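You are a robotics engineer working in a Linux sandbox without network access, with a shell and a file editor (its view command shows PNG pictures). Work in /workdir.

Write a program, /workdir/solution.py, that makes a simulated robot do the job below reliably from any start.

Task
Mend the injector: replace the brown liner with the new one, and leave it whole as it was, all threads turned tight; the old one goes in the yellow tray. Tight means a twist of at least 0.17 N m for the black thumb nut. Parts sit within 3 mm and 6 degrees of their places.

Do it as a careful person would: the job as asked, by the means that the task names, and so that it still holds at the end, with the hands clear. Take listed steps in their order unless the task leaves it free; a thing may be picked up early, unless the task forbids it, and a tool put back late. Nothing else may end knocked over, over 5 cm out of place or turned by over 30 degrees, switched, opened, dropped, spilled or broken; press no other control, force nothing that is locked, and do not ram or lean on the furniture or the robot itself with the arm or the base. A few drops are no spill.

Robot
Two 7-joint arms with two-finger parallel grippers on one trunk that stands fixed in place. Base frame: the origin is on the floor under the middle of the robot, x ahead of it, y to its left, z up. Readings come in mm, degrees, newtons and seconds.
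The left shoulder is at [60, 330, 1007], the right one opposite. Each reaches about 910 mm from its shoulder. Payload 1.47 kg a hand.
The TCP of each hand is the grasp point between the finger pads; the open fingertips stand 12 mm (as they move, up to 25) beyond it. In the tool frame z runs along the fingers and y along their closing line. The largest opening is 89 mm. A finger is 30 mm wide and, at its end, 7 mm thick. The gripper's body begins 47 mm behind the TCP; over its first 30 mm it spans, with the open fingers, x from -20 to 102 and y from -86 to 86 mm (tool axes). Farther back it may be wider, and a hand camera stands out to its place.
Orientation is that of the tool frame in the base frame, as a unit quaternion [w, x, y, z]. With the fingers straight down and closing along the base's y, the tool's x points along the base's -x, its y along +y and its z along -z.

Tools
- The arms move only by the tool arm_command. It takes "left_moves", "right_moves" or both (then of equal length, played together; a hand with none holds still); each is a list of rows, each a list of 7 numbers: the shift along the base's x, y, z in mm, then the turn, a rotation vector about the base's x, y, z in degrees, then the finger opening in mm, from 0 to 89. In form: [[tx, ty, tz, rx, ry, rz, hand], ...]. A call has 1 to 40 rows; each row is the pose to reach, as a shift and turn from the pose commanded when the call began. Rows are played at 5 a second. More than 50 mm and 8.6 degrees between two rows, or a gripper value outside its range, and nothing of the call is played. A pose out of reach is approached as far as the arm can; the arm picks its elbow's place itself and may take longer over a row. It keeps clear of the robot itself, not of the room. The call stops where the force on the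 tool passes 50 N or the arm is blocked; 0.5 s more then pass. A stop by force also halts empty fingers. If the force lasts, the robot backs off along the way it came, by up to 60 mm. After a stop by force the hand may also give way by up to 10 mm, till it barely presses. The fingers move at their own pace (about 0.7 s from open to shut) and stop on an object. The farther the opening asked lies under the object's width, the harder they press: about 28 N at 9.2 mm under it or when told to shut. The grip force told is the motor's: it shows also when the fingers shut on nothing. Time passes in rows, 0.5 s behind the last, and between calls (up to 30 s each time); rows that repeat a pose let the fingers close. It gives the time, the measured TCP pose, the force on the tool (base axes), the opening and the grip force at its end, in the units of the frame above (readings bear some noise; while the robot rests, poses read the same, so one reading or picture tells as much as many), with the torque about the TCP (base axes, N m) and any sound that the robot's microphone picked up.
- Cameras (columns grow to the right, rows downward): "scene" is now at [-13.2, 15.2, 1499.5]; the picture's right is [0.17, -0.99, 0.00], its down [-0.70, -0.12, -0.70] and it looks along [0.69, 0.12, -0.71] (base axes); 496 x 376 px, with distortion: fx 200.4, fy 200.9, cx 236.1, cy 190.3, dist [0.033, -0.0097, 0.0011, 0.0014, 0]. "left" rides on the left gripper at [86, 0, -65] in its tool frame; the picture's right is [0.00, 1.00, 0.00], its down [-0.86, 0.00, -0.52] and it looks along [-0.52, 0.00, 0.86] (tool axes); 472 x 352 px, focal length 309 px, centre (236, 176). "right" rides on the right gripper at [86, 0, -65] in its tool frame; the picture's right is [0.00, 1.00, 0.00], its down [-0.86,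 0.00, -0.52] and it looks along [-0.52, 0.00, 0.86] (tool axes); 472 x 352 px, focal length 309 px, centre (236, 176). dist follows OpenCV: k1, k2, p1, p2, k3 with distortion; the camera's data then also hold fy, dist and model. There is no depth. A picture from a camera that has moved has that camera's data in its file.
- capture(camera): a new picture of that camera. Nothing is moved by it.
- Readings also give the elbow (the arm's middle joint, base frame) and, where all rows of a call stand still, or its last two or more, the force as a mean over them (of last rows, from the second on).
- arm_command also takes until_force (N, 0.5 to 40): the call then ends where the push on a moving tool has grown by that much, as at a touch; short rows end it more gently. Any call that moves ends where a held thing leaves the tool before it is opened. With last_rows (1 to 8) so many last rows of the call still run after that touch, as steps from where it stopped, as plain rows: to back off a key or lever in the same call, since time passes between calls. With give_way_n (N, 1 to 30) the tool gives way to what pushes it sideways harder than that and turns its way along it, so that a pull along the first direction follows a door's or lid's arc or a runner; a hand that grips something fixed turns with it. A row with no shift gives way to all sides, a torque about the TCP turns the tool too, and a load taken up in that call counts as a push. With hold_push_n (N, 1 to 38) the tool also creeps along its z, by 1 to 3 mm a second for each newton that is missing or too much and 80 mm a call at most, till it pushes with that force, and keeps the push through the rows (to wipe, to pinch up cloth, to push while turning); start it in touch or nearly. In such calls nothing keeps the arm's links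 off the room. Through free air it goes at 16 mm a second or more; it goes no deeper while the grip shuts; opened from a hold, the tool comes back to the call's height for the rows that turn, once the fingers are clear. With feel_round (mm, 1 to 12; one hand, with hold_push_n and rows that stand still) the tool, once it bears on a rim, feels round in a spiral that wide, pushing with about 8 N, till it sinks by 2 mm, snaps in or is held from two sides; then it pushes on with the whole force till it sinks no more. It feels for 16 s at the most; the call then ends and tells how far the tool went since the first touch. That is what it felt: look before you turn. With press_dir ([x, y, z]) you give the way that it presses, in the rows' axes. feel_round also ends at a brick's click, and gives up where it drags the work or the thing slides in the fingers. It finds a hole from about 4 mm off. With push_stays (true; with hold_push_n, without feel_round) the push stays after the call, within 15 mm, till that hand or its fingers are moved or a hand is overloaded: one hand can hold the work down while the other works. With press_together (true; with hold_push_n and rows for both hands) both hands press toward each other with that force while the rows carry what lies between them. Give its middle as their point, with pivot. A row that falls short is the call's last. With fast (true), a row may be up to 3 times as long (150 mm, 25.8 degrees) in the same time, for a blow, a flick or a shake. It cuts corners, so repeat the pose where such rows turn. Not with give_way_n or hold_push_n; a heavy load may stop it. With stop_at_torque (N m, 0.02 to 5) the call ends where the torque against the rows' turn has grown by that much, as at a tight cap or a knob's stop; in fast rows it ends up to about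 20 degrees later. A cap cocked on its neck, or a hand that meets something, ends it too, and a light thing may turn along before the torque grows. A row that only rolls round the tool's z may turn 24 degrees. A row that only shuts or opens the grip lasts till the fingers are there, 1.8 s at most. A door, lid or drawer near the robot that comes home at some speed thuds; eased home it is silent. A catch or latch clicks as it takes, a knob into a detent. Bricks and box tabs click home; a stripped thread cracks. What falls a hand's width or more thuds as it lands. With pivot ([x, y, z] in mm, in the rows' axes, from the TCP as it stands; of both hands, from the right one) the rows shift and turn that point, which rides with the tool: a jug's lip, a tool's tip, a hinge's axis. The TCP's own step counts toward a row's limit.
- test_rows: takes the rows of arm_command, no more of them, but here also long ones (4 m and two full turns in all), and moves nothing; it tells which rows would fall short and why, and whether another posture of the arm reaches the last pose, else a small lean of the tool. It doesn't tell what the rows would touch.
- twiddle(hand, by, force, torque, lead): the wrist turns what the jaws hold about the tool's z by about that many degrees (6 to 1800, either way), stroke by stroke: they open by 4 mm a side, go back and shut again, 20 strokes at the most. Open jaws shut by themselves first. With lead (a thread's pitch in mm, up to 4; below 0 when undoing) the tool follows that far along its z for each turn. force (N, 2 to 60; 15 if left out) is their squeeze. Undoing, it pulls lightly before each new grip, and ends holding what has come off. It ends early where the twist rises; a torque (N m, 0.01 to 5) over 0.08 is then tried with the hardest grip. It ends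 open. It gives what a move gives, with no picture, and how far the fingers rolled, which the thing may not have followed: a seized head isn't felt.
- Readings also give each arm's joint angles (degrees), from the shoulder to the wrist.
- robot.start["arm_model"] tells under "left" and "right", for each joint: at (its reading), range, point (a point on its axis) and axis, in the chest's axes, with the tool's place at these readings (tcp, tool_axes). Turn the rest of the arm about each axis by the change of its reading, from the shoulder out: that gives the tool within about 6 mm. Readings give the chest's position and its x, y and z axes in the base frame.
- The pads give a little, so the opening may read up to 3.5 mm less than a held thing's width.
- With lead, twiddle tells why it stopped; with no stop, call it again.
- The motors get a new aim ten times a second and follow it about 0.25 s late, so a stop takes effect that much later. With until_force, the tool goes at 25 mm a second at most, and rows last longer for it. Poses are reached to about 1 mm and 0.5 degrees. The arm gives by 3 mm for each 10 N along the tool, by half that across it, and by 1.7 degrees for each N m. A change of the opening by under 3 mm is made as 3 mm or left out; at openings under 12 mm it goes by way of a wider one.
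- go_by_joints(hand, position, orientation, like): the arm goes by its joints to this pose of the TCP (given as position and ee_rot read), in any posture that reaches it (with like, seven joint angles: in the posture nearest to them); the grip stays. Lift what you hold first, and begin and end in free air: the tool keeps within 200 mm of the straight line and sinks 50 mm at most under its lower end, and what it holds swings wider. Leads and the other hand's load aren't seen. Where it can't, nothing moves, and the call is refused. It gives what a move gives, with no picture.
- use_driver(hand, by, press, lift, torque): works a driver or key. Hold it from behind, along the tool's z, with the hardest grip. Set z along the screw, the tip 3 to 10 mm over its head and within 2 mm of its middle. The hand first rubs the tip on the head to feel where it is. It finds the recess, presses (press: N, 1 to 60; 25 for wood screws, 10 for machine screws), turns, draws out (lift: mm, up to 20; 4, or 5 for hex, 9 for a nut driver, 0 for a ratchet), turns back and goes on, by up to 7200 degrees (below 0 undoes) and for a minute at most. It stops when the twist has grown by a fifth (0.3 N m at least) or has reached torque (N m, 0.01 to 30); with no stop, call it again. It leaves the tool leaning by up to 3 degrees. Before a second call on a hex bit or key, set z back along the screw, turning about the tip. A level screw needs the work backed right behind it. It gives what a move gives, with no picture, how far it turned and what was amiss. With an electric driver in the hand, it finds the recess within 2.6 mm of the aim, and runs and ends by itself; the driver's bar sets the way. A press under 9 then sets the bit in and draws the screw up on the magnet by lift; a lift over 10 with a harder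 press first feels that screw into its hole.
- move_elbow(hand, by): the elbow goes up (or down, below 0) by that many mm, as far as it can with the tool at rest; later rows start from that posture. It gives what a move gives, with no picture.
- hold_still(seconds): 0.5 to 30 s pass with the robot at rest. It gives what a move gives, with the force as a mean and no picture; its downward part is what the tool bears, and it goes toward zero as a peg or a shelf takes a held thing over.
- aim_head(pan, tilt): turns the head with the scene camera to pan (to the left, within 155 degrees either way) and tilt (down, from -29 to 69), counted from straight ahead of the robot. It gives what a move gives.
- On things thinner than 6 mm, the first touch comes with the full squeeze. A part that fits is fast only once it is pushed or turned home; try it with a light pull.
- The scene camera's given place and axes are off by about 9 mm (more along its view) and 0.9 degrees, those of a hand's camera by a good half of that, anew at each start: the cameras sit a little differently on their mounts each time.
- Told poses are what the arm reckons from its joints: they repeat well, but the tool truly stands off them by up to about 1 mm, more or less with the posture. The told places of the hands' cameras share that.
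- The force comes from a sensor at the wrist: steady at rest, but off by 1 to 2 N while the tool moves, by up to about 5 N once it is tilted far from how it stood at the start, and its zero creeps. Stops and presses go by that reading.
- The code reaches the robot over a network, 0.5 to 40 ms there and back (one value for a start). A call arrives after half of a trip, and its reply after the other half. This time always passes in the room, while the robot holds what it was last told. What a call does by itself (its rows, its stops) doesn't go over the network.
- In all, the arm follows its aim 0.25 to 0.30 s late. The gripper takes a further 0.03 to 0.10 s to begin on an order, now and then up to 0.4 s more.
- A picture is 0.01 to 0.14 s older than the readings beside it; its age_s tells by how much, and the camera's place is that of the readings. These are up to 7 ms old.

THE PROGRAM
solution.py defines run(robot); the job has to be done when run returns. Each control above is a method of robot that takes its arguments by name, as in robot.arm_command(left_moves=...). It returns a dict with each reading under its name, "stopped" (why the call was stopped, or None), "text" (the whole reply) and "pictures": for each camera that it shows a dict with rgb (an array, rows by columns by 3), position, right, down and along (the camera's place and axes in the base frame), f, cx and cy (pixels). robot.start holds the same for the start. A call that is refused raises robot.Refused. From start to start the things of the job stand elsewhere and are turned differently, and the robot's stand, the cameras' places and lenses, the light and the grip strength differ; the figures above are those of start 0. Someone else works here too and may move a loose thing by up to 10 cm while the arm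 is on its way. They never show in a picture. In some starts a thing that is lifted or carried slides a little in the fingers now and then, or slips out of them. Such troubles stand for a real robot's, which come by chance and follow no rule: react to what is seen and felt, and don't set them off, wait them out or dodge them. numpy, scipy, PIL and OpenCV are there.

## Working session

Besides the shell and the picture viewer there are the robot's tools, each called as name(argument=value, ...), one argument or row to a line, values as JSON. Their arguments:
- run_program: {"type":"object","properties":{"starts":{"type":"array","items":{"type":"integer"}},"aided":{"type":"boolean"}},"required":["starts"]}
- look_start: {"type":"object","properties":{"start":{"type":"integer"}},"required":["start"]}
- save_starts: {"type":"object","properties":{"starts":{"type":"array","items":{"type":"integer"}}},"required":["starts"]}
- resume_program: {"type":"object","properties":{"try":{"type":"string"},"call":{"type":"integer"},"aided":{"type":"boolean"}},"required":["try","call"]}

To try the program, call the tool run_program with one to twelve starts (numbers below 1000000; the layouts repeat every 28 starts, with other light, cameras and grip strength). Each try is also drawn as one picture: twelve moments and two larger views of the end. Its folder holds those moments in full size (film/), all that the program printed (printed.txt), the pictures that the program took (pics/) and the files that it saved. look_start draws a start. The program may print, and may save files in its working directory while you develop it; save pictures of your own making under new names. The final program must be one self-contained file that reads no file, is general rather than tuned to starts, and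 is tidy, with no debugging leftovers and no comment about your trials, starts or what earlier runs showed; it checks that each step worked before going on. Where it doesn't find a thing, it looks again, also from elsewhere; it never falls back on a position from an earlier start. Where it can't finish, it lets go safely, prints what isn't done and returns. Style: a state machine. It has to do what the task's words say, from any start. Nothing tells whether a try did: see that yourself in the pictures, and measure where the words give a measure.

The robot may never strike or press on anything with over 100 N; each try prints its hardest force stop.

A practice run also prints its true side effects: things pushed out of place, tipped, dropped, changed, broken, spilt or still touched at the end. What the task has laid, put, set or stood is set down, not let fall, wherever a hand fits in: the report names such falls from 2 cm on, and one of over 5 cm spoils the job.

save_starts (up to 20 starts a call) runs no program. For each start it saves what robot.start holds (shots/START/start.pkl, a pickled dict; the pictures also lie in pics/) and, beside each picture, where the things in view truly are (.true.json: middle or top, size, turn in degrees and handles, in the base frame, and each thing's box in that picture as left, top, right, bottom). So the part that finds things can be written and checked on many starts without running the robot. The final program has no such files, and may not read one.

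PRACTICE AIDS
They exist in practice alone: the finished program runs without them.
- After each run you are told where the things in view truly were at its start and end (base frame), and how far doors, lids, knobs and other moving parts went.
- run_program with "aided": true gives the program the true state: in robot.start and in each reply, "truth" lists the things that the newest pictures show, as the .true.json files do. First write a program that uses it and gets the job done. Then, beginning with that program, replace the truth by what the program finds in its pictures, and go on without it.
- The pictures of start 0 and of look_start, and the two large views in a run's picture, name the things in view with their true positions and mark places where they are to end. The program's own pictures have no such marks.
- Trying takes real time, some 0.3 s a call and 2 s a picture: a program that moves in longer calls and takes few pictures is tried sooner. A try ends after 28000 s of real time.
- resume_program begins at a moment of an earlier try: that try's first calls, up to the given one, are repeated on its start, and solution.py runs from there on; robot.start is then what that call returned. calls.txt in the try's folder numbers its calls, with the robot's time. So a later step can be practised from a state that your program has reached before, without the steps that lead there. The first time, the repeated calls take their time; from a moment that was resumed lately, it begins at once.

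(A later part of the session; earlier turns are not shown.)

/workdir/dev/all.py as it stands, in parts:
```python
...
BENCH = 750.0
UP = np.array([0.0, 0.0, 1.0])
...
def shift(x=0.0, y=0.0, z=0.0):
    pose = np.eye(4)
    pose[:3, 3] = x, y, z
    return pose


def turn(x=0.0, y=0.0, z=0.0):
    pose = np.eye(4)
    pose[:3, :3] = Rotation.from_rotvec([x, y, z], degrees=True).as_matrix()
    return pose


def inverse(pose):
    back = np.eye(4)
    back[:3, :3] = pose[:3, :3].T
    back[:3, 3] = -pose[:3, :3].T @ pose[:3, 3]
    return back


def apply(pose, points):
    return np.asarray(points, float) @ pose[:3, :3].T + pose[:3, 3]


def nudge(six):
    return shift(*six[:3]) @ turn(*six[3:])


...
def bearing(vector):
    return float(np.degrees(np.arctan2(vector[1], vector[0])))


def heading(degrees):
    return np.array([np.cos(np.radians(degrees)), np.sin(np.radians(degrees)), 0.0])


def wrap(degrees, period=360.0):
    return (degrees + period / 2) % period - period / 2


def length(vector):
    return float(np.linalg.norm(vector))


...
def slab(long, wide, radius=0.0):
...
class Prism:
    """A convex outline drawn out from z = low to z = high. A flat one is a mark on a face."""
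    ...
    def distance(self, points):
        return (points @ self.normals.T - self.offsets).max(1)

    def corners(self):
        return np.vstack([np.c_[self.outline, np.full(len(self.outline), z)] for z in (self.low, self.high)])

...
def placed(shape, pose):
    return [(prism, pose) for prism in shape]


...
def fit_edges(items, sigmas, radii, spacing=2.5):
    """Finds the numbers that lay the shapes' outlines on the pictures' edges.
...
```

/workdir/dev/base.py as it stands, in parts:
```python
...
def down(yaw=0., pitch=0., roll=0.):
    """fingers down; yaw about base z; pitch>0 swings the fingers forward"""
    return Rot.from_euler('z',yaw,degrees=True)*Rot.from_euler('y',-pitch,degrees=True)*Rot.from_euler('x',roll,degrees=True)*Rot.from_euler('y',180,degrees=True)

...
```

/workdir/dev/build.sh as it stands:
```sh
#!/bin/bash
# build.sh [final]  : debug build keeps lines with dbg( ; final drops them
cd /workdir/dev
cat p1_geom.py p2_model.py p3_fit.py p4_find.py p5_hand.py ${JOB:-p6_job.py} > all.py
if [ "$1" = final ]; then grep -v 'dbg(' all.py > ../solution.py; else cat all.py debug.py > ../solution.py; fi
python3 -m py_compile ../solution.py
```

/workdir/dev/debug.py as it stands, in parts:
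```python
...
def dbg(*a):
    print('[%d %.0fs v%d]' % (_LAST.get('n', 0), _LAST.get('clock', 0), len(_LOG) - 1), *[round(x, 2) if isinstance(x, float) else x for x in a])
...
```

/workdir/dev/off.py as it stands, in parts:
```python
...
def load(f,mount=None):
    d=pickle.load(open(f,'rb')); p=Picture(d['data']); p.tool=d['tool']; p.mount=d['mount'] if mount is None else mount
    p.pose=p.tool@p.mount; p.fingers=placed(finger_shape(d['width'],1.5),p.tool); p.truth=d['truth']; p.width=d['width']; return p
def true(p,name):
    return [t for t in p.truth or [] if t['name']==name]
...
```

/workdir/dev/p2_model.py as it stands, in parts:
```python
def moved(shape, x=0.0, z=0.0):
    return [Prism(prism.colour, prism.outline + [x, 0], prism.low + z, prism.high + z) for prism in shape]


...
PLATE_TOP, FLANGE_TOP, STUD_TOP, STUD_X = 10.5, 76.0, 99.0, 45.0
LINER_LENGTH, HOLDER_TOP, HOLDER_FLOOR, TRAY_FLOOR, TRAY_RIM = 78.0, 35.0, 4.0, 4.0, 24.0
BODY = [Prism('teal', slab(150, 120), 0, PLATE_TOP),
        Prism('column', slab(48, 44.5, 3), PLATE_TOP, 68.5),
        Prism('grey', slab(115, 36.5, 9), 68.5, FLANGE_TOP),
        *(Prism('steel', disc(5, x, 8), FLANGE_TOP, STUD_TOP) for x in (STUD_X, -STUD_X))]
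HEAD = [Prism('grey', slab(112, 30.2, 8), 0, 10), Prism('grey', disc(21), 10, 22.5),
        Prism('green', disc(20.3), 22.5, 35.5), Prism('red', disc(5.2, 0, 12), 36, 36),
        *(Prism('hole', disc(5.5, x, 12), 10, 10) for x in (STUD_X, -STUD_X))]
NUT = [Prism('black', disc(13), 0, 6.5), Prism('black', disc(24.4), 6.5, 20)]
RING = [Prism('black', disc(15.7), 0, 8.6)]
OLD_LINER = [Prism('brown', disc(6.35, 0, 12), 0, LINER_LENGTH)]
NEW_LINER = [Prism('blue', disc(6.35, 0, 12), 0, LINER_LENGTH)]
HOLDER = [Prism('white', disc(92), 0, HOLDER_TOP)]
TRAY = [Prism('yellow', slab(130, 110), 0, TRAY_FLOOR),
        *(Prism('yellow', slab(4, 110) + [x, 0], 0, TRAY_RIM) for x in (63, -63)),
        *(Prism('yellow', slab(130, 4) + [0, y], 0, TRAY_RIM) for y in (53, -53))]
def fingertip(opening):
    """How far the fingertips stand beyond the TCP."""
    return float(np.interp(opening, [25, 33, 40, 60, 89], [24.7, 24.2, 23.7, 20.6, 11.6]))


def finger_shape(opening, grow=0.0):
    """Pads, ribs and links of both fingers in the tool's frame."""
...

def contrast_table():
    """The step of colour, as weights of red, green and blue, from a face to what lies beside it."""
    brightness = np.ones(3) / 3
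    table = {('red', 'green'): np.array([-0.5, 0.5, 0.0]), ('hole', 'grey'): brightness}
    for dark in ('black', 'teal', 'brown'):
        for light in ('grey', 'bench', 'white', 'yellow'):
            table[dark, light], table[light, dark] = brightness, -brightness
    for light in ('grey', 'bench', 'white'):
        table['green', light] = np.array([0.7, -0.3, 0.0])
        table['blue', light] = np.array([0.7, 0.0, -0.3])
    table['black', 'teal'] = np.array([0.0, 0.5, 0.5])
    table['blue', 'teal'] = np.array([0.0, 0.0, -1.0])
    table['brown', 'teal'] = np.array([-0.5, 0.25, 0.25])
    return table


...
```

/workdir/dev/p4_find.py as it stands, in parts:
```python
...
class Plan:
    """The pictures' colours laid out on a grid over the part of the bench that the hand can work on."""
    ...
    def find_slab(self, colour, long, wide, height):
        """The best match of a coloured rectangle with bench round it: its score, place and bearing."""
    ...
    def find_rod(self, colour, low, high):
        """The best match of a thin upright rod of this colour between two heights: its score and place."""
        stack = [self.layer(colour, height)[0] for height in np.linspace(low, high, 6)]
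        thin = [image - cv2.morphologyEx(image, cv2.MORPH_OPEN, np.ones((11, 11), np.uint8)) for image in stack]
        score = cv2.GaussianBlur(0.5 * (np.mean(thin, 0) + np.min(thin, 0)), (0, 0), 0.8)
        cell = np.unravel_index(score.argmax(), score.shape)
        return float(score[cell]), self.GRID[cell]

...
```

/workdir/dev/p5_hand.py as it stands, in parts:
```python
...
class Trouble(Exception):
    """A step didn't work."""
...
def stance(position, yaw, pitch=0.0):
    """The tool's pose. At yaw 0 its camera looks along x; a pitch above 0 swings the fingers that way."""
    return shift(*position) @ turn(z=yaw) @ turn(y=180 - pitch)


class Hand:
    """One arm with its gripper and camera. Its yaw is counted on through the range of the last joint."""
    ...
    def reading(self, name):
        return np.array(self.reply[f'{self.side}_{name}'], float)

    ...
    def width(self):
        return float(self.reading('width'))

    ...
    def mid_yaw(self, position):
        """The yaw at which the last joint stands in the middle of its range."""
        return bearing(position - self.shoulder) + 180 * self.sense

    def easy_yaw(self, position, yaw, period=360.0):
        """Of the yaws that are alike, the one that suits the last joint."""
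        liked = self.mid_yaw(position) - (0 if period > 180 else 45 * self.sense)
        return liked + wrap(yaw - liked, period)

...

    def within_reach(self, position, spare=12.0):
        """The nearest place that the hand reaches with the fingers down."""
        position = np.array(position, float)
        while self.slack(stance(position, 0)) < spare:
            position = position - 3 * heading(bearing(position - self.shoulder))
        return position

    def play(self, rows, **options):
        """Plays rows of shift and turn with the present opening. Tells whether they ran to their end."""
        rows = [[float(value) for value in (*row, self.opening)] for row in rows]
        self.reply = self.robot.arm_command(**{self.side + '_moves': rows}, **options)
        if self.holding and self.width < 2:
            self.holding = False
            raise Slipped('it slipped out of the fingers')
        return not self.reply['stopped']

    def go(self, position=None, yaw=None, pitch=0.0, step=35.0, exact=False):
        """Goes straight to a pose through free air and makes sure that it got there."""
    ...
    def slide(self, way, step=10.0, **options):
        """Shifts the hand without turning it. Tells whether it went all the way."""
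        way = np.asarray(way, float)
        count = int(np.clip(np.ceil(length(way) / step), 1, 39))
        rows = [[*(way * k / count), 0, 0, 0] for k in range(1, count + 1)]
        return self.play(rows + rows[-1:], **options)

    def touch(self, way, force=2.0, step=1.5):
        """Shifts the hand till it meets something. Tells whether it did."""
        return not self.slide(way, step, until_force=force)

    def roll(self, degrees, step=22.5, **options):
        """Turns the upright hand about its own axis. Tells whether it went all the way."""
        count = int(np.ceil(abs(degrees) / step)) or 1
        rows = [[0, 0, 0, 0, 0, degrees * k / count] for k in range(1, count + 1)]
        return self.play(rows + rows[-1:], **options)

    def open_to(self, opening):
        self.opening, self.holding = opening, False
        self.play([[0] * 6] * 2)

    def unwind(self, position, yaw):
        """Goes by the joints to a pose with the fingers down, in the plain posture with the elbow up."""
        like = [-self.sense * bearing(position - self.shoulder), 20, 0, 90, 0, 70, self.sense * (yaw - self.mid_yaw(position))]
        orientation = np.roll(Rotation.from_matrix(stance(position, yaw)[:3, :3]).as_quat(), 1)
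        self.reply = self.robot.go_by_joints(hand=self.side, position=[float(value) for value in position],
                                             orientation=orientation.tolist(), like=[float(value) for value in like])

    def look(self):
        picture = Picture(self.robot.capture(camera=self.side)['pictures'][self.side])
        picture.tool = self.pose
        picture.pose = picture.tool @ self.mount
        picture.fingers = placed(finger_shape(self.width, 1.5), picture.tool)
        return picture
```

```bash
cd /workdir
python3 - <<'E'
import json,glob,numpy as np
for k in range(28):
    T={}
    for f in glob.glob(f'/workdir/shots/{k}/**/*.true.json',recursive=True):
        d=json.load(open(f)); d=d if isinstance(d,list) else d.get('things',d)
        for t in d: T.setdefault(t['name'],t)
    b=T['injector body']; c=np.array(b['centre'][:2]); u=np.array([np.cos(np.radians(b['yaw'])),np.sin(np.radians(b['yaw']))]); s=np.array([60,330])
    az=np.degrees(np.arctan2(*(c-s)[::-1]))
    g=lambda n:(T[n]['centre'][:2],T[n]['yaw'],round(np.linalg.norm(T[n]['centre'][:2]-s))) if n in T else None
    print(k,c,b['yaw'],'d %.0f far %.0f az %.0f rel %.0f'%(np.linalg.norm(c-s),max(np.linalg.norm(c+45*u*g-s) for g in(1,-1)),az,(b['yaw']-az+90)%180-90),'holder',g('liner holder'),'tray',g('yellow tray'))
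E
grep -n "test_rows" -r runs/*/calls.txt runs/*/printed.txt dev/base.py | head; grep -l "fall short\|would" runs/*/printed.txt
```

```text
0 [670. 250.] -100.0 d 615 far 619 az -7 rel 87 holder ([742.0, 424.0], -76.0, 688) tray ([714.0, 18.0], -89.0, 725)
1 [589. 226.] -63.0 d 539 far 568 az -11 rel -52 holder ([634.0, 410.0], -107.0, 580) tray ([609.0, -14.0], -54.0, 648)
2 [733. 204.] -91.0 d 685 far 694 az -11 rel -80 holder None tray ([645.0, -85.0], -84.0, 717)
3 [567.  80.] -83.0 d 565 far 591 az -26 rel -57 holder ([683.0, 311.0], -95.0, 623) tray ([643.0, -135.0], -94.0, 746)
4 [606.  79.] -62.0 d 601 far 637 az -25 rel -37 holder ([614.0, 277.0], -95.0, 557) tray ([629.0, -180.0], -112.0, 764)
5 [549.  16.] -120.0 d 581 far 585 az -33 rel -87 holder ([631.0, 223.0], -82.0, 581) tray ([642.0, -209.0], -83.0, 793)
6 [520. 132.] -51.0 d 501 far 541 az -23 rel -28 holder ([598.0, 370.0], -81.0, 539) tray ([571.0, -70.0], -85.0, 649)
7 [573.  80.] -35.0 d 571 far 615 az -26 rel -9 holder ([618.0, 262.0], -97.0, 562) tray None
8 [549. 195.] -63.0 d 507 far 539 az -15 rel -48 holder ([640.0, 364.0], -101.0, 581) tray ([614.0, -70.0], -100.0, 683)
9 [576. 119.] -69.0 d 557 far 589 az -22 rel -47 holder ([670.0, 362.0], -82.0, 611) tray ([626.0, -100.0], -82.0, 711)
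10 [582.  39.] -55.0 d 598 far 638 az -29 rel -26 holder ([592.0, 268.0], -109.0, 536) tray ([581.0, -136.0], -98.0, 699)
11 [651. 209.] -142.0 d 603 far 633 az -12 rel 50 holder ([671.0, 353.0], -90.0, 611) tray ([683.0, -38.0], -75.0, 724)
12 [516.  68.] -109.0 d 526 far 536 az -30 rel -79 holder ([581.0, 250.0], -89.0, 527) tray ([536.0, -201.0], -99.0, 713)
13 [609.  43.] -115.0 d 619 far 623 az -28 rel -87 holder ([582.0, 202.0], -96.0, 537) tray ([584.0, -238.0], -115.0, 773)
14 [661. -52.] -78.0 d 712 far 744 az -32 rel -46 holder ([704.0, 227.0], -102.0, 652) tray None
15 [586.  48.] -106.0 d 597 far 608 az -28 rel -78 holder ([559.0, 276.0], -72.0, 502) tray ([521.0, -156.0], -127.0, 670)
16 [599.  65.] -127.0 d 601 far 611 az -26 rel 79 holder ([684.0, 251.0], -107.0, 629) tray ([625.0, -183.0], -82.0, 763)
17 [532. 117.] -67.0 d 518 far 552 az -24 rel -43 holder ([621.0, 354.0], -83.0, 562) tray ([641.0, -84.0], -68.0, 713)
18 [696. 199.] -91.0 d 649 far 659 az -12 rel -79 holder None tray ([783.0, -25.0], -92.0, 805)
19 [575.  40.] -97.0 d 591 far 610 az -29 rel -68 holder ([633.0, 271.0], -96.0, 576) tray ([609.0, -172.0], -118.0, 744)
20 [695.  62.] -59.0 d 689 far 726 az -23 rel -36 holder ([691.0, 269.0], -89.0, 634) tray ([631.0, -173.0], -99.0, 761)
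21 [544. 206.] -117.0 d 500 far 511 az -14 rel 77 holder ([631.0, 357.0], -87.0, 572) tray ([608.0, -73.0], -85.0, 680)
22 [592.  59.] -60.0 d 597 far 635 az -27 rel -33 holder ([613.0, 314.0], -114.0, 553) tray ([586.0, -159.0], -98.0, 718)
23 [673. 123.] -123.0 d 647 far 660 az -19 rel 76 holder None tray None
24 [688.  10.] -86.0 d 705 far 729 az -27 rel -59 holder ([698.0, 275.0], -113.0, 640) tray ([672.0, -156.0], -84.0, 781)
25 [684. 111.] -104.0 d 661 far 667 az -19 rel -85 holder None tray ([624.0, -88.0], -99.0, 702)
26 [636. 210.] -47.0 d 588 far 626 az -12 rel -35 holder ([627.0, 372.0], -99.0, 569) tray ([577.0, -82.0], -93.0, 661)
27 [718. 211.] -102.0 d 669 far 672 az -10 rel 88 holder None tray ([679.0, -38.0], -58.0, 720)
```

```bash
cd /workdir; python3 - <<'E'
import re
s=open('dev/p5_hand.py').read()
s=s.replace('''    def open_to(self, opening):
        self.opening, self.holding = opening, False
        self.play([[0] * 6] * 2)
''','''    def move_to(self, position, force=3.0, step=1.2):
        """Goes toward a place through what may be in the way. Tells by how much it fell short."""
        for attempt in range(4):
            before = self.position
            if not self.touch(position - before, force, step):
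                return 0.0
            if attempt and length(self.position - before) < 1.0:
                break
        return length(position - self.position)

    def open_to(self, opening):
        self.opening, self.holding = opening, False
        self.play([[0] * 6] * 2)

    def grip(self, width):
        """Shuts the fingers on a thing of this width."""
        self.opening = max(0.0, width - 10)
        self.play([[0] * 6] * 3)
        if abs(self.width - width + 0.4) > 2.0:
            raise Trouble(f'the fingers shut to {self.width:.1f} mm instead of {width:.1f}')
        self.holding = True
''')
s=s.replace("if self.holding and self.width < 2:","if self.holding and self.width < self.opening + 2:")
open('dev/p5_hand.py','w').write(s)
s=open('dev/p2_model.py').read()
s=s.replace('''def contrast_table():''','''def gripper_points(opening):
    """Points all over the fingers, the gripper's body and the wrist, in the tool's frame."""
    boxes = finger_shape(opening) + [Prism('body', slab(122, 172) + [41, 0], -130, -47), Prism('wrist', slab(100, 100), -300, -130)]
    points = []
    for box in boxes:
        low, high = box.corners().min(0), box.corners().max(0)
        spacing = 8 if box.colour == 'finger' else 20
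        grid = np.stack(np.meshgrid(*(np.linspace(a, b, int((b - a) / spacing) + 2) for a, b in zip(low, high))), -1).reshape(-1, 3)
        points.append(grid[box.distance(grid) > -0.01])
    return np.vstack(points)


def contrast_table():''')
open('dev/p2_model.py','w').write(s)
E
cat > dev/p6_job.py <<'E'


# ---------------------------------------------------------------- what is where

class Part:
    """A loose part. Its pose is in the tool's frame while it is held, else in the base frame."""

    def __init__(self, name, shape, width, grip, seat, rim, place='injector'):
        self.name, self.shape, self.width = name, shape, width
        self.grip = grip        # height of the fingertips over its foot
        self.seat = seat        # its place in the injector's frame
        self.rim = rim          # height in that frame at which it stands when it misses its hole or pin
        self.place, self.pose = place, None
        self.thread = None      # of a nut: 'on', 'off' or 'tight'
        self.opening = width + (9.5 if shape is NUT else 14)


class World:
    """What the robot knows about the things on the bench."""

    def __init__(self, hand):
        self.hand = hand
        self.nuts = [Part('a thumb nut', NUT, 24.4, 5.0, shift(x, 0, 86), STUD_TOP) for x in (STUD_X, -STUD_X)]
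        self.head = Part('the head', HEAD, 30.2, 2.0, shift(z=FLANGE_TOP), STUD_TOP)
        self.ring = Part('the seal ring', RING, 15.7, 1.8, shift(z=FLANGE_TOP), 16 + LINER_LENGTH)
        self.old = Part('the brown liner', OLD_LINER, 6.35, 63.0, shift(z=16), FLANGE_TOP)
        self.new = Part('the new liner', NEW_LINER, 6.35, 63.0, shift(z=16), FLANGE_TOP, 'holder')
        self.parts = [*self.nuts, self.head, self.ring, self.old, self.new]
        for nut in self.nuts:
            nut.thread = 'on'
        self.injector = self.holder = self.tray = None
        self.room = None

    @property
    def held(self):
        return next((part for part in self.parts if part.place == 'hand'), None)

    def seat_of(self, part):
        return part.seat @ shift(z=THREAD_LENGTH if part.thread == 'off' else 0.0)

    def pose_of(self, part):
        if part.place == 'injector':
            return self.injector @ self.seat_of(part)
        return self.hand.pose @ part.pose if part.place == 'hand' else part.pose

    def assembly(self, without=None):
        """The shape of the injector with the parts that are on it."""
        shape = list(BODY)
        for part in self.parts:
            if part.place == 'injector' and part is not without:
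                shape += moved(part.shape, *self.seat_of(part)[[0, 2], 3])
        return shape

    def scene(self, *without):
        """All known prisms with their poses, but for those of the given parts and shapes."""
        things = [(BODY, self.injector), (HOLDER, self.holder), (TRAY, self.tray)]
        things = [(shape, pose) for shape, pose in things if not any(shape is thing for thing in without)]
        things += [(part.shape, self.pose_of(part)) for part in self.parts if part not in without and part.place != 'lost']
        return [item for shape, pose in things if pose is not None for item in placed(shape, pose)]

    def clearance(self, tool, opening, *without):
        points = apply(tool, gripper_points(opening))
        return min(prism.distance(apply(inverse(pose), points)).min() for prism, pose in self.scene(*without))

    def sight_injector(self, picture, radii=(8, 5, 3, 2, 2)):
        """Corrects the injector's pose from a picture."""
        start = self.injector
        others = self.scene(BODY, *(part for part in self.parts if part.place == 'injector'))
        numbers, [(share, count)] = fit_edges(
            [(picture, self.assembly(), others, lambda n: (picture.pose, start @ shift(*n[:2]) @ turn(z=n[2])))], [8, 8, 6], radii)
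        dbg('injector', numbers, share, count)
        if share < 0.6 or count < 40:
            raise Trouble("the injector isn't where it was")
        self.injector = start @ shift(*numbers[:2]) @ turn(z=numbers[2])

    def sight_part(self, part, pictures, sigmas, radii=(10, 6, 4, 3, 2)):
        """Fits a part's outline to pictures. Gives its change of pose as six numbers, and whether it was seen."""
        start, others = self.pose_of(part), self.scene(part)
        items = [(picture, part.shape, others, lambda n, picture=picture: (picture.pose, start @ nudge(n))) for picture in pictures]
        numbers, marks = fit_edges(items, np.maximum(sigmas, 1e-3), radii, spacing=1.5)
        count = sum(count for _, count in marks)
        share = sum(share * count for share, count in marks) / max(count, 1)
        dbg(part.name, part.place, numbers, share, count)
        return numbers, share > 0.6 and count >= 6


# ---------------------------------------------------------------- the job

TRAVEL, TRAVEL_WITH_LINER = BENCH + 152.0, BENCH + 200.0
THREAD_LENGTH, STROKE, TIGHT = 5.0, 270.0, 0.17
SURVEY = [((430, 330, 1080), 45), ((470, 160, 1080), 15), ((480, -30, 1080), -10)]


def at(position, height):
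    return np.array([position[0], position[1], height], float)


def yaw_of(pose):
    return bearing(pose[:3, 0])


class Job:
    """The state machine. Each state is a method that returns the next one."""

    def __init__(self, robot):
        self.robot = robot
        self.hand = Hand(robot, 'left')
        self.world = World(self.hand)
        self.part = None
        self.home = None
        self.troubles = 0

    def run(self):
        state = self.prepare
        while state:
            dbg('==', state.__name__, self.part and self.part.name)
            try:
                state = state()
            except (Trouble, self.robot.Refused) as trouble:
                print(f'{state.__name__}: {trouble}')
                state = None

    # ---- moves that several states share

    def travel(self, position, yaw, pitch=0.0):
        """Rises above everything, goes across and comes to the given pose."""
        hand, held = self.hand, self.world.held
        height = TRAVEL_WITH_LINER if held in (self.world.old, self.world.new) else TRAVEL
        if hand.position[2] < height - 2:
            hand.go(hand.within_reach(at(hand.position, height), 3, hand.yaw, hand.pitch), pitch=hand.pitch)
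        hand.go(hand.within_reach(at(position, max(height, position[2])), 3, yaw, pitch), yaw, pitch)
        if length(hand.position - position) > 2:
            hand.go(hand.within_reach(position, 3, yaw, pitch), yaw, pitch)

    def sink(self, position, careful=14.0):
        """Goes down to a place, slowly at the last. Tells by how much it fell short."""
        hand = self.hand
        if hand.position[2] > position[2] + careful + 2:
            if hand.move_to(position + careful * UP, 4.0, 5.0) > 2:
                return length(position - hand.position)
        hand.go(at(position, hand.position[2]), pitch=hand.pitch, exact=True)
        return hand.move_to(position)

    def reach_down(self, position):
        short = self.sink(position)
        if short > 2:
            raise Trouble(f'the fingers met something {short:.0f} mm too early')

    def lift(self, height):
        if self.hand.move_to(self.hand.position + height * UP, 6.0, 2.5) > 2:
            raise Trouble("it doesn't come free")

    def hold(self, part):
        """Shuts the fingers on a part and notes how it sits in them."""
        pose = self.world.pose_of(part)
        self.hand.grip(part.width)
        part.pose, part.place = inverse(self.hand.pose) @ pose, 'hand'
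        dbg('held', part.pose[:3, 3], self.hand.width)
        part.pose[1, 3] = 0.0

    def let_go(self, part, place):
        part.pose, part.place = self.world.pose_of(part), place
        self.hand.open_to(part.opening)

    def rise(self):
        hand = self.hand
        hand.go(hand.within_reach(at(hand.position, TRAVEL), 3, hand.yaw, hand.pitch), pitch=hand.pitch)

    def twist(self):
        return float(self.hand.reading('ft_torque')[2])

    # ---- states

    def prepare(self):
        """Puts the right arm out of the way and brings the left one into a plain posture."""
        other = Hand(self.robot, 'right')
        other.unwind(np.array([330.0, -480.0, 1100.0]), -45)
        self.hand.unwind(np.array(SURVEY[0][0], float), SURVEY[0][1])
        return self.survey

    def survey(self):
        """Finds the things, and measures how the camera sits on the hand from views all round the injector."""
        hand, world = self.hand, self.world
        pictures = []
        for position, yaw in SURVEY:
            hand.go(position, yaw, -12)
            pictures.append(hand.look())
        score, place, yaw = Plan(pictures).find_slab('teal', 150, 120, BENCH + PLATE_TOP)
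        for height, way in ((990, 1), (TRAVEL + 3, -1)):
            position = hand.within_reach(at(place, height))
            hand.go(position, hand.mid_yaw(position) - 135 * way)
            pictures.append(hand.look())
            for _ in range(3):
                hand.roll(90 * way)
                pictures.append(hand.look())
        score, place, yaw = Plan(pictures[-8:-4]).find_slab('teal', 150, 120, BENCH + PLATE_TOP)
        start, mount = shift(*at(place, BENCH)) @ turn(z=yaw), hand.mount

        def locate(picture):
            return lambda n: (picture.tool @ mount @ nudge(n[:6]), start @ shift(*n[6:8]) @ turn(z=n[8]))

        numbers, marks = fit_edges([(picture, world.assembly(), [], locate(picture)) for picture in pictures],
                                   [10, 10, 10, 2, 2, 2, 8, 8, 5], [14, 10, 6, 4, 3, 2, 2])
        dbg('calibration', numbers, np.array([mark[0] for mark in marks]) * 100)
        if any(share < 0.55 for share, count in marks[-8:]):
            raise Trouble("the views of the injector don't agree")
        hand.mount, world.injector = mount @ nudge(numbers[:6]), locate(pictures[0])(numbers)[1]
        self.home = world.injector
        for picture in pictures:
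            picture.pose = picture.tool @ hand.mount
        plan = Plan(pictures)
        world.room = plan.room()
        score, place, yaw = plan.find_slab('yellow', 130, 110, BENCH + 18)
        world.tray = shift(*at(place, BENCH)) @ turn(z=yaw)
        score, place = plan.find_rod('blue', BENCH + 40, BENCH + 78)
        world.holder = shift(*at(place, BENCH))
        world.new.pose = world.holder @ shift(z=HOLDER_FLOOR)
        dbg('injector', world.injector[:3, 3], yaw_of(world.injector), 'tray', world.tray[:3, 3], 'holder', place)
        return self.decide

    def decide(self):
        """Picks the next step from where the parts are."""
        world = self.world
        swapped = world.old.place == 'tray'
        self.part = world.held
        if self.part:
            return self.discard if self.part is world.old else self.fit if swapped else self.park
        order = [world.new, world.ring, world.head, *world.nuts] if swapped else world.parts[:5]
        for part in order:
            self.part = part
            if part.place != 'injector' and not swapped or part.place == 'injector' and swapped and part.thread != 'off':
                continue
            if self.shortfall() > 0:
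                return self.pull_nearer
            if part.place == 'injector' and part.thread:
                return self.screw if swapped else self.unscrew
            return self.take
        return self.check

    def shortfall(self):
        """By how much the injector stands too far off for the upright hand."""
        spots = [at(apply(self.world.injector, [x, 0, 0]), z) for x, z in ((STUD_X, TRAVEL), (-STUD_X, TRAVEL), (0, TRAVEL + 20))]
        return 6.0 - min(self.hand.slack(stance(spot, 0)) for spot in spots)

    def pull_nearer(self):
        middle = self.world.injector[:3, 3]
        self.slide_injector(middle - (self.shortfall() + 10) * heading(bearing(middle - self.hand.shoulder)))
        return self.decide

    def slide_injector(self, goal):
        """Takes the injector by its column, with the hand leaning for reach, and slides it over the bench."""
        hand, world = self.hand, self.world
        hand.open_to(62)
        for _ in range(2):
            middle = world.injector[:3, 3]
            yaw = hand.mid_yaw(middle) + wrap(yaw_of(world.injector) - hand.mid_yaw(middle), 180)
            self.travel(at(middle, TRAVEL), yaw, -25)
            world.sight_injector(hand.look())
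        middle = world.injector[:3, 3]
        self.reach_down(at(middle + 10 * heading(yaw), BENCH + 83))
        hand.grip(44.5)
        before = hand.position
        hand.slide(at(goal - middle, 0), 4.0)
        world.injector = shift(*at(hand.position - before, 0)) @ world.injector
        hand.open_to(62)
        self.rise()
        world.sight_injector(hand.look())

    def reach_nut(self, nut, way):
        """Brings the open fingers round a nut on its stud, with the wrist wound back for a stroke that way."""
        hand, world = self.hand, self.world
        hand.open_to(nut.opening)
        spot = world.pose_of(nut)[:3, 3]
        self.travel(at(spot, TRAVEL), hand.mid_yaw(spot) - way * STROKE / 2)
        world.sight_injector(hand.look())
        height = BENCH + nut.seat[2, 3] + 8.5 + fingertip(nut.width)
        self.reach_down(at(world.pose_of(nut)[:3, 3], height))
        return height

    def wind_back(self, nut, way, height):
        hand = self.hand
        hand.open_to(nut.opening)
        hand.slide((height - hand.position[2]) * UP)
        hand.roll(hand.mid_yaw(hand.position) - way * STROKE / 2 - hand.yaw)

    def unscrew(self):
        """Turns a nut back, stroke by stroke, till a light pull lifts it."""
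        hand, nut = self.hand, self.part
        height = self.reach_nut(nut, 1)
        for stroke in range(14):
            hand.grip(nut.width)
            hand.roll(STROKE)
            if not hand.touch(4 * UP, 3.0, 1.0):
                dbg('off after', stroke + 1)
                nut.thread = 'off'
                nut.pose = inverse(hand.pose) @ shift(*at(hand.position, BENCH + nut.seat[2, 3] + THREAD_LENGTH + 4))
                nut.place = 'hand'
                self.lift(14)
                return self.decide
            self.wind_back(nut, 1, height)
        raise Trouble("the nut doesn't come off")

    def screw(self):
        """Runs a nut down and tightens it."""
        hand, nut = self.hand, self.part
        height = self.reach_nut(nut, -1)
        for stroke in range(14):
            hand.grip(nut.width)
            hand.slide(-0.8 * UP)
            seated = not hand.roll(-STROKE, stop_at_torque=0.12)
            self.wind_back(nut, -1, height)
            if seated:
                break
        else:
            raise Trouble("the nut doesn't run down")
        dbg('seated after', stroke + 1)
        for attempt in range(2):
            hand.grip(nut.width)
            zero, yaw = self.twist(), hand.yaw
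            for _ in range(8):
                hand.roll(-10, 5)
                dbg('twist', hand.yaw - yaw, self.twist() - zero)
                if abs(self.twist() - zero) > 0.35:
                    break
            self.wind_back(nut, -1, height)
        nut.thread = 'tight'
        self.rise()
        self.confirm(nut)
        return self.decide

    def confirm(self, part):
        """Makes sure by a picture that a part sits in its place on the injector."""
        picture = self.hand.look()
        self.world.sight_injector(picture)
        numbers, seen = self.world.sight_part(part, [picture], [0, 0, 5, 0, 0, 0])
        if not seen or abs(numbers[2]) > 2:
            raise Trouble(f"{part.name} isn't in its place")

    def take(self):
        """Looks at a part, grips it and lifts it free."""
        hand, world, part = self.hand, self.world, self.part
        hand.open_to(part.opening)
        spot = world.pose_of(part)[:3, 3]
        if part.place == 'injector':
            self.travel(at(spot, TRAVEL), hand.easy_yaw(spot, yaw_of(world.injector), 180))
            world.sight_injector(hand.look())
        else:
            self.travel(at(spot, TRAVEL), hand.mid_yaw(spot) + 90)
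            pictures = [hand.look()]
            hand.roll(-180)
            pictures.append(hand.look())
            numbers, seen = world.sight_part(part, pictures, [8, 8, 0, 0, 0, 10 * (part is world.head)])
            if not seen:
                raise Trouble(f"{part.name} isn't where it was")
            part.pose = part.pose @ nudge(numbers)
        position, yaw, pitch = self.grasp(part)
        self.travel(at(position, TRAVEL), yaw, pitch)
        self.reach_down(position)
        top = BENCH + (HOLDER_TOP if part.place == 'holder' else part.rim if part.place == 'injector' else 0)
        self.hold(part)
        self.lift(top + 6 - world.pose_of(part)[2, 3])
        return self.decide

    def grasp(self, part):
        """The tool's position, yaw and pitch for gripping a part."""
        hand, world = self.hand, self.world
        pose = world.pose_of(part)
        spot, pitch = pose[:3, 3], 30.0 if part is world.old else 0.0
        if part is world.head or part.place == 'injector' and not pitch:
            yaws = [hand.easy_yaw(spot, yaw_of(pose), 180)]
        else:
            yaws = hand.mid_yaw(spot) + np.arange(-120, 121, 15)
        best = None
        for yaw in yaws:
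            tips = spot + (part.grip + 15 * np.sin(np.radians(abs(pitch)))) * UP + 3 * np.sign(pitch) * heading(yaw)
            position = tips - fingertip(part.width) * stance(tips, yaw, pitch)[:3, 2]
            slack = hand.slack(stance(at(position, TRAVEL + (pitch and 48)), yaw, pitch))
            clear = world.clearance(stance(position + 10 * UP, yaw, pitch), part.opening, part)
            score = min(slack, 20) + 3 * min(clear, 25) - 0.03 * abs(yaw - hand.yaw)
            if best is None or score > best[0]:
                best = score, position, yaw, pitch, slack, clear
        dbg('grasp', *best)
        return best[1:4]

    def free_spot(self, part):
        """A bare place near the injector where the hand can set a part down: its position and the tool's yaw."""
        hand, world = self.hand, self.world
        cells, room = Plan.GRID[::5, ::5].reshape(-1, 3), world.room[::5, ::5].ravel()
        radius = 57 if part is world.head else 13
        good = (room > radius + 25) & (cells[:, 0] < max(world.injector[0, 3], world.holder[0, 3]) + 20)
        for other in world.parts:
            if other.place == 'bench':
                good &= np.linalg.norm(cells - at(other.pose[:3, 3], 0), axis=1) > (100 if world.head in (part, other) else 60)
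        cells = cells[good]
        for cell in cells[np.argsort(np.linalg.norm(cells - world.injector[:3, 3], axis=1))]:
            if hand.slack(stance(at(cell, TRAVEL), 0)) < 25 or length(at(cell - world.injector[:3, 3], 0)) < 140:
                continue
            for yaw in hand.mid_yaw(cell) + np.array([-45, -90, 0, 45, 90]):
                tool = stance(at(cell, BENCH + 26), yaw)
                if world.clearance(tool, part.opening, *(other for other in world.parts if other.place in ('hand', 'bench'))) > 25:
                    return at(cell, BENCH), yaw
        raise Trouble('there is no free place on the bench')

    def park(self):
        """Sets the held part down on the bench."""
        hand, part = self.hand, self.part
        spot, yaw = self.free_spot(part)
        dbg('spot', spot, yaw)
        self.travel(at(spot, TRAVEL), yaw)
        hang = hand.position[2] - self.world.pose_of(part)[2, 3]
        short = self.sink(spot + (hang - 5) * UP, 18)
        dbg('short', short)
        if not 0 < short < 12:
            raise Trouble(f"{part.name} didn't come to stand on the bench")
        self.let_go(part, 'bench')
        part.pose = shift(*at(part.pose[:3, 3], BENCH)) @ turn(z=yaw_of(part.pose))
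        self.rise()
        return self.decide

    def discard(self):
        """Lays the old liner in the tray, with the hand leaning so that the liner is nearly level."""
        hand, world, part = self.hand, self.world, self.part
        middle = world.tray[:3, 3]
        best, pitch = None, -45.0
        for yaw in hand.mid_yaw(middle) + np.arange(-60, 61, 10):
            liner = stance([0, 0, 0], yaw, pitch) @ part.pose
            foot, top = apply(liner, [[0, 0, 0], [0, 0, LINER_LENGTH]])
            position = at(middle - (foot + 1.4 * top) / 2.4, BENCH + TRAY_FLOOR + 3 - foot[2])
            slack = hand.slack(stance(at(position, TRAVEL), yaw, pitch))
            clear = world.clearance(stance(position + 6 * UP, yaw, pitch), part.opening, part)
            score = min(slack, 20) + 3 * min(clear, 15) - 0.01 * abs(yaw - hand.mid_yaw(middle))
            if best is None or score > best[0]:
                best = score, position, yaw, slack, clear
        dbg('lay', *best)
        position, yaw = best[1:3]
        self.travel(at(position, TRAVEL), yaw, pitch)
        hand.look()
        short = self.sink(position - 4 * UP, 18)
        dbg('short', short)
        self.let_go(part, 'tray')
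        self.rise()
        hand.look()
        return self.decide

    def fit(self):
        """Puts the held part in its place on the injector."""
        hand, world, part = self.hand, self.world, self.part
        for attempt in range(4):
            self.line_up(part, attempt == 0)
            picture = hand.look()
            world.sight_injector(picture)
            sigmas = [1, 1, 0.3 if attempt else 2, 0, 0, 0]
            numbers, seen = world.sight_part(part, [picture], sigmas, (6, 4, 3, 2))
            if seen:
                part.pose = part.pose @ nudge(numbers)
            self.line_up(part, False)
            seat = world.injector @ world.seat_of(part)
            self.sink(hand.position + (seat[2, 3] - 4 - world.pose_of(part)[2, 3]) * UP, 40)
            gap = world.pose_of(part)[2, 3] - seat[2, 3]
            dbg('gap', gap, hand.reading('ft_force'))
            if gap < 3:
                self.let_go(part, 'injector')
                self.rise()
                self.confirm(part)
                return self.decide
            hand.look()
        raise Trouble(f"{part.name} doesn't go into its place")

    def line_up(self, part, from_afar):
        """Holds a part just over its place on the injector."""
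        hand, world = self.hand, self.world
        spot = apply(world.injector, at(part.seat[:3, 3], part.rim + 6))
        twisted = yaw_of(world.pose_of(part)) - hand.yaw
        yaw = hand.easy_yaw(spot, yaw_of(world.injector) - twisted * (part is world.head), 180)
        position = spot - (stance([0, 0, 0], yaw) @ part.pose)[:3, 3]
        if from_afar:
            self.travel(at(position, max(TRAVEL, position[2])), yaw)
        hand.go(position, yaw, exact=True)

    def check(self):
        if length(self.world.injector[:3, 3] - self.home[:3, 3]) > 15:
            self.slide_injector(self.home[:3, 3])
        self.travel(np.array(SURVEY[0][0], float), 90)
        print('The injector is mended.')


def run(robot):
    Job(robot).run()
E
python3 - <<'E'
s=open('/workdir/dev/p5_hand.py').read()
s=s.replace('''    def within_reach(self, position, spare=12.0):
        """The nearest place that the hand reaches with the fingers down."""
        position = np.array(position, float)
        while self.slack(stance(position, 0)) < spare:''','''    def within_reach(self, position, spare=12.0, yaw=0.0, pitch=0.0):
        """The nearest place that the hand reaches."""
        position = np.array(position, float)
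        while self.slack(stance(position, yaw, pitch)) < spare:''')
open('/workdir/dev/p5_hand.py','w').write(s)
E
dev/build.sh
```

```text
(no output)
```

run_program(
  starts=[9,14],
  aided=true,
)

```text
start 9: the program ran to its end; ended at 928 s after 544 calls; force stops 0; side effects: none; picture: runs/013_start9/film.png
truly, at the start (base frame, mm): injector body middle [576.0, 119.0, 799.0], turned -69.0 degrees; new liner middle [670.0, 362.0, 793.0], turned -82.0 degrees; injector head middle [576.0, 119.0, 844.0], turned -69.0 degrees; black thumb nut middle [560.0, 161.0, 846.0], turned -69.0 degrees; black thumb nut middle [592.0, 77.0, 846.0], turned -69.0 degrees; split scrap top [626.0, -100.0, 754.0], turned -82.0 degrees; yellow tray middle [626.0, -100.0, 762.0], turned -82.0 degrees; liner holder middle [670.0, 362.0, 767.0], turned -82.0 degrees
truly, at the end (base frame, mm): injector body middle [576.0, 121.0, 799.0], turned -69.0 degrees; injector head middle [576.0, 121.0, 844.0], turned 111.0 degrees; black thumb nut middle [560.0, 163.0, 846.0], turned 12.0 degrees; black thumb nut middle [591.0, 79.0, 846.0], turned 94.0 degrees; brown liner middle [632.0, -106.0, 757.0], turned -76.0 degrees; split scrap top [626.0, -100.0, 754.0], turned -82.0 degrees; liner holder middle [670.0, 362.0, 767.0], turned -82.0 degrees
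[328 583s v32] a thumb nut hand [-0.  -0.4 -0.1  0.  -0.   0. ] 1.0 29
[336 595s v32] gap -0.38 [-0.6 -0.1  0.6]
[339 597s v33] injector [-0.4  0.3 -0.1] 0.89 183
[339 597s v33] a thumb nut injector [ 0.  -0.  -0.3  0.   0.  -0. ] 0.89 48
[339 597s v33] == decide a thumb nut
[339 597s v33] == screw a thumb nut
[343 605s v34] injector [ 0.4 -0.2  0. ] 0.86 209
[402 708s v34] seated after 9
[404 711s v34] twist -9.57 0.08
[405 712s v34] twist -19.59 0.12
[406 713s v34] twist -29.4 0.27
[407 714s v34] twist -39.64 0.1
[408 716s v34] twist -49.24 0.24
[409 717s v34] twist -59.17 0.37
[414 723s v34] twist -9.41 0.2
[415 724s v34] twist -19.76 0.14
[416 725s v34] twist -29.16 0.28
[417 726s v34] twist -39.23 0.26
[418 728s v34] twist -49.4 0.17
[419 729s v34] twist -59.53 0.24
[420 730s v34] twist -69.32 0.26
[421 731s v34] twist -79.52 0.16
[426 736s v35] injector [-0.  -0.3 -0.1] 0.87 213
[426 736s v35] a thumb nut injector [ 0.  -0.   0.1  0.   0.   0. ] 0.7 39
[426 736s v35] == decide a thumb nut
[426 736s v35] == take a thumb nut
[431 741s v37] a thumb nut bench [-0.1  0.6 -0.   0.   0.   0. ] 0.98 130
[431 741s v37] grasp 90.49 [540.  260.6 779.7] 231.78 0.0 208.11 26.45
[438 760s v37] held [-0.3  0.1 29.6] 24.8
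[439 761s v37] == decide a thumb nut
[439 761s v37] == fit a thumb nut
[445 770s v38] injector [-0.  -0.1  0. ] 0.93 200
[445 770s v38] a thumb nut hand [ 0.2 -0.4  0.3  0.   0.  -0. ] 1.0 20
[451 780s v38] gap 0.13 [0.4 0.2 0.6]
[454 782s v39] injector [0.3 0.1 0. ] 0.89 246
[454 782s v39] a thumb nut injector [-0.   0.  -0.4 -0.  -0.  -0. ] 0.69 44
[454 782s v39] == decide a thumb nut
[454 782s v39] == screw a thumb nut
[458 790s v40] injector [ 0.  -0.1  0. ] 0.89 195
[516 891s v40] seated after 9
[518 893s v40] twist -9.72 0.16
[519 894s v40] twist -19.62 0.17
[520 896s v40] twist -29.51 0.18
[521 897s v40] twist -39.81 0.1
[522 898s v40] twist -49.44 0.19
[523 899s v40] twist -59.39 0.24
[524 900s v40] twist -69.56 0.14
[525 901s v40] twist -80.04 0.09
[530 908s v40] twist -9.31 0.21
[531 909s v40] twist -19.54 0.16
[532 910s v40] twist -29.52 0.19
[533 911s v40] twist -39.23 0.18
[534 912s v40] twist -49.44 0.2
[535 913s v40] twist -59.12 0.22
[536 914s v40] twist -69.3 0.26
[537 916s v40] twist -79.41 0.14
[542 920s v41] injector [ 0.1  0.1 -0.1] 0.88 191
[542 920s v41] a thumb nut injector [-0.  -0.   0.1  0.  -0.   0. ] 0.86 54
[542 920s v41] == decide a thumb nut
[542 920s v41] == check a thumb nut
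The injector is mended.
real time 523 s

start 14: the program ran to its end; ended at 420 s after 229 calls; force stops 0; side effects: split nut1 on the floor; split worn is still touched; picture: runs/013_start14/film.png
truly, at the start (base frame, mm): injector body middle [661.0, -52.0, 799.0], turned -78.0 degrees; new liner middle [704.0, 227.0, 793.0], turned -102.0 degrees; injector head middle [661.0, -52.0, 844.0], turned -78.0 degrees; black thumb nut middle [652.0, -8.0, 846.0], turned -78.0 degrees; black thumb nut middle [671.0, -96.0, 846.0], turned -78.0 degrees; split scrap top [750.0, -224.0, 754.0], turned -105.0 degrees; liner holder middle [704.0, 227.0, 767.0], turned -102.0 degrees
truly, at the end (base frame, mm): injector body middle [613.0, -21.0, 799.0], turned -78.0 degrees; new liner middle [704.0, 227.0, 793.0], turned -102.0 degrees; black thumb nut middle [590.0, 121.0, 760.0], turned 143.0 degrees; brown liner middle [621.0, -49.0, 897.0], turned -68.0 degrees; split scrap top [750.0, -224.0, 754.0], turned -105.0 degrees; yellow tray middle [750.0, -224.0, 762.0], turned -105.0 degrees; liner holder middle [704.0, 227.0, 767.0], turned -102.0 degrees; headspace vial middle [955.0, -260.0, 787.0], turned -90.0 degrees; injector leaflet middle [992.0, 166.0, 883.0], turned -94.0 degrees
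[0 0s v-1] == prepare None
[2 4s v-1] == survey None
[24 24s v10] calibration [-6.7  2.1  4.6  0.2 -0.5  0.2 -4.4 -0.2 -6.1] [ 0.  95.9 95.6 94.4 95.1 91.4 96.1 90.2 89.6 86.5 90.5]
[24 24s v10] injector [661.5 -52.1 750. ] 101.93 tray [ 752. -230.  750.] holder [704. 226.   0.]
[24 24s v10] == decide None
[24 24s v10] == pull_nearer a thumb nut
[27 33s v11] injector [ 0.5 -0.2  0.1] 0.92 277
[29 34s v12] injector [-0.1  0.2  0. ] 0.89 270
[38 51s v13] injector [-0.3  0.  -0.1] 0.93 288
[38 51s v13] == decide a thumb nut
[38 51s v13] == unscrew a thumb nut
[41 56s v14] injector [-0.   0.   0.1] 0.89 247
[97 161s v14] off after 9
[98 163s v14] == decide a thumb nut
[98 163s v14] == park a thumb nut
[98 163s v14] spot [590. 120. 750.] 248.37
[106 180s v14] short 4.31
[108 182s v14] == decide a thumb nut
[108 182s v14] == unscrew a thumb nut
[112 191s v15] injector [ 0.5 -0.2  0. ] 0.87 213
[162 285s v15] off after 8
[163 287s v15] == decide a thumb nut
[163 287s v15] == park a thumb nut
[163 287s v15] spot [ 520. -160.  750.] 88.19
[172 309s v15] short 5.4
[174 312s v15] == decide a thumb nut
[174 312s v15] == take the head
[177 315s v16] injector [0.3 0.3 0. ] 0.95 269
[177 315s v16] grasp 59.98 [612.8 -20.7 852.4] 102.06 0.0 44.95 13.33
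[183 325s v16] held [ 0.1  0.1 26.1] 29.9
[184 328s v16] == decide the head
[184 328s v16] == park the head
[184 328s v16] spot [610. 310. 750.] 267.9
[193 348s v16] short 10.22
[195 351s v16] == decide the head
[195 351s v16] == take the seal ring
[199 359s v17] injector [ 0.  -0.3  0. ] 0.98 252
[199 359s v17] grasp 53.83 [613.1 -20.6 852.5] 102.06 0.0 44.74 11.28
[206 370s v17] held [-0.   0.3 25.8] 15.2
[207 373s v17] == decide the seal ring
[207 373s v17] == park the seal ring
[207 373s v17] spot [530. 130. 750.] 201.94
[215 391s v17] short 4.8
[217 394s v17] == decide the seal ring
[217 394s v17] == take the brown liner
[220 399s v18] injector [-0.3  0.   0. ] 0.95 233
[220 399s v18] grasp 57.67 [608.2 -28.8 857.9] 57.61 30.0 26.41 13.0
[225 410s v18] held [37.5  0.8 84. ] 6.4
[226 416s v18] == decide the brown liner
[226 416s v18] == discard the brown liner
[226 416s v18] lay 46.81 [ 719.3 -203.7  789.9] 141.02 20.66 8.94
discard: a pose is out of reach
real time 245 s
```

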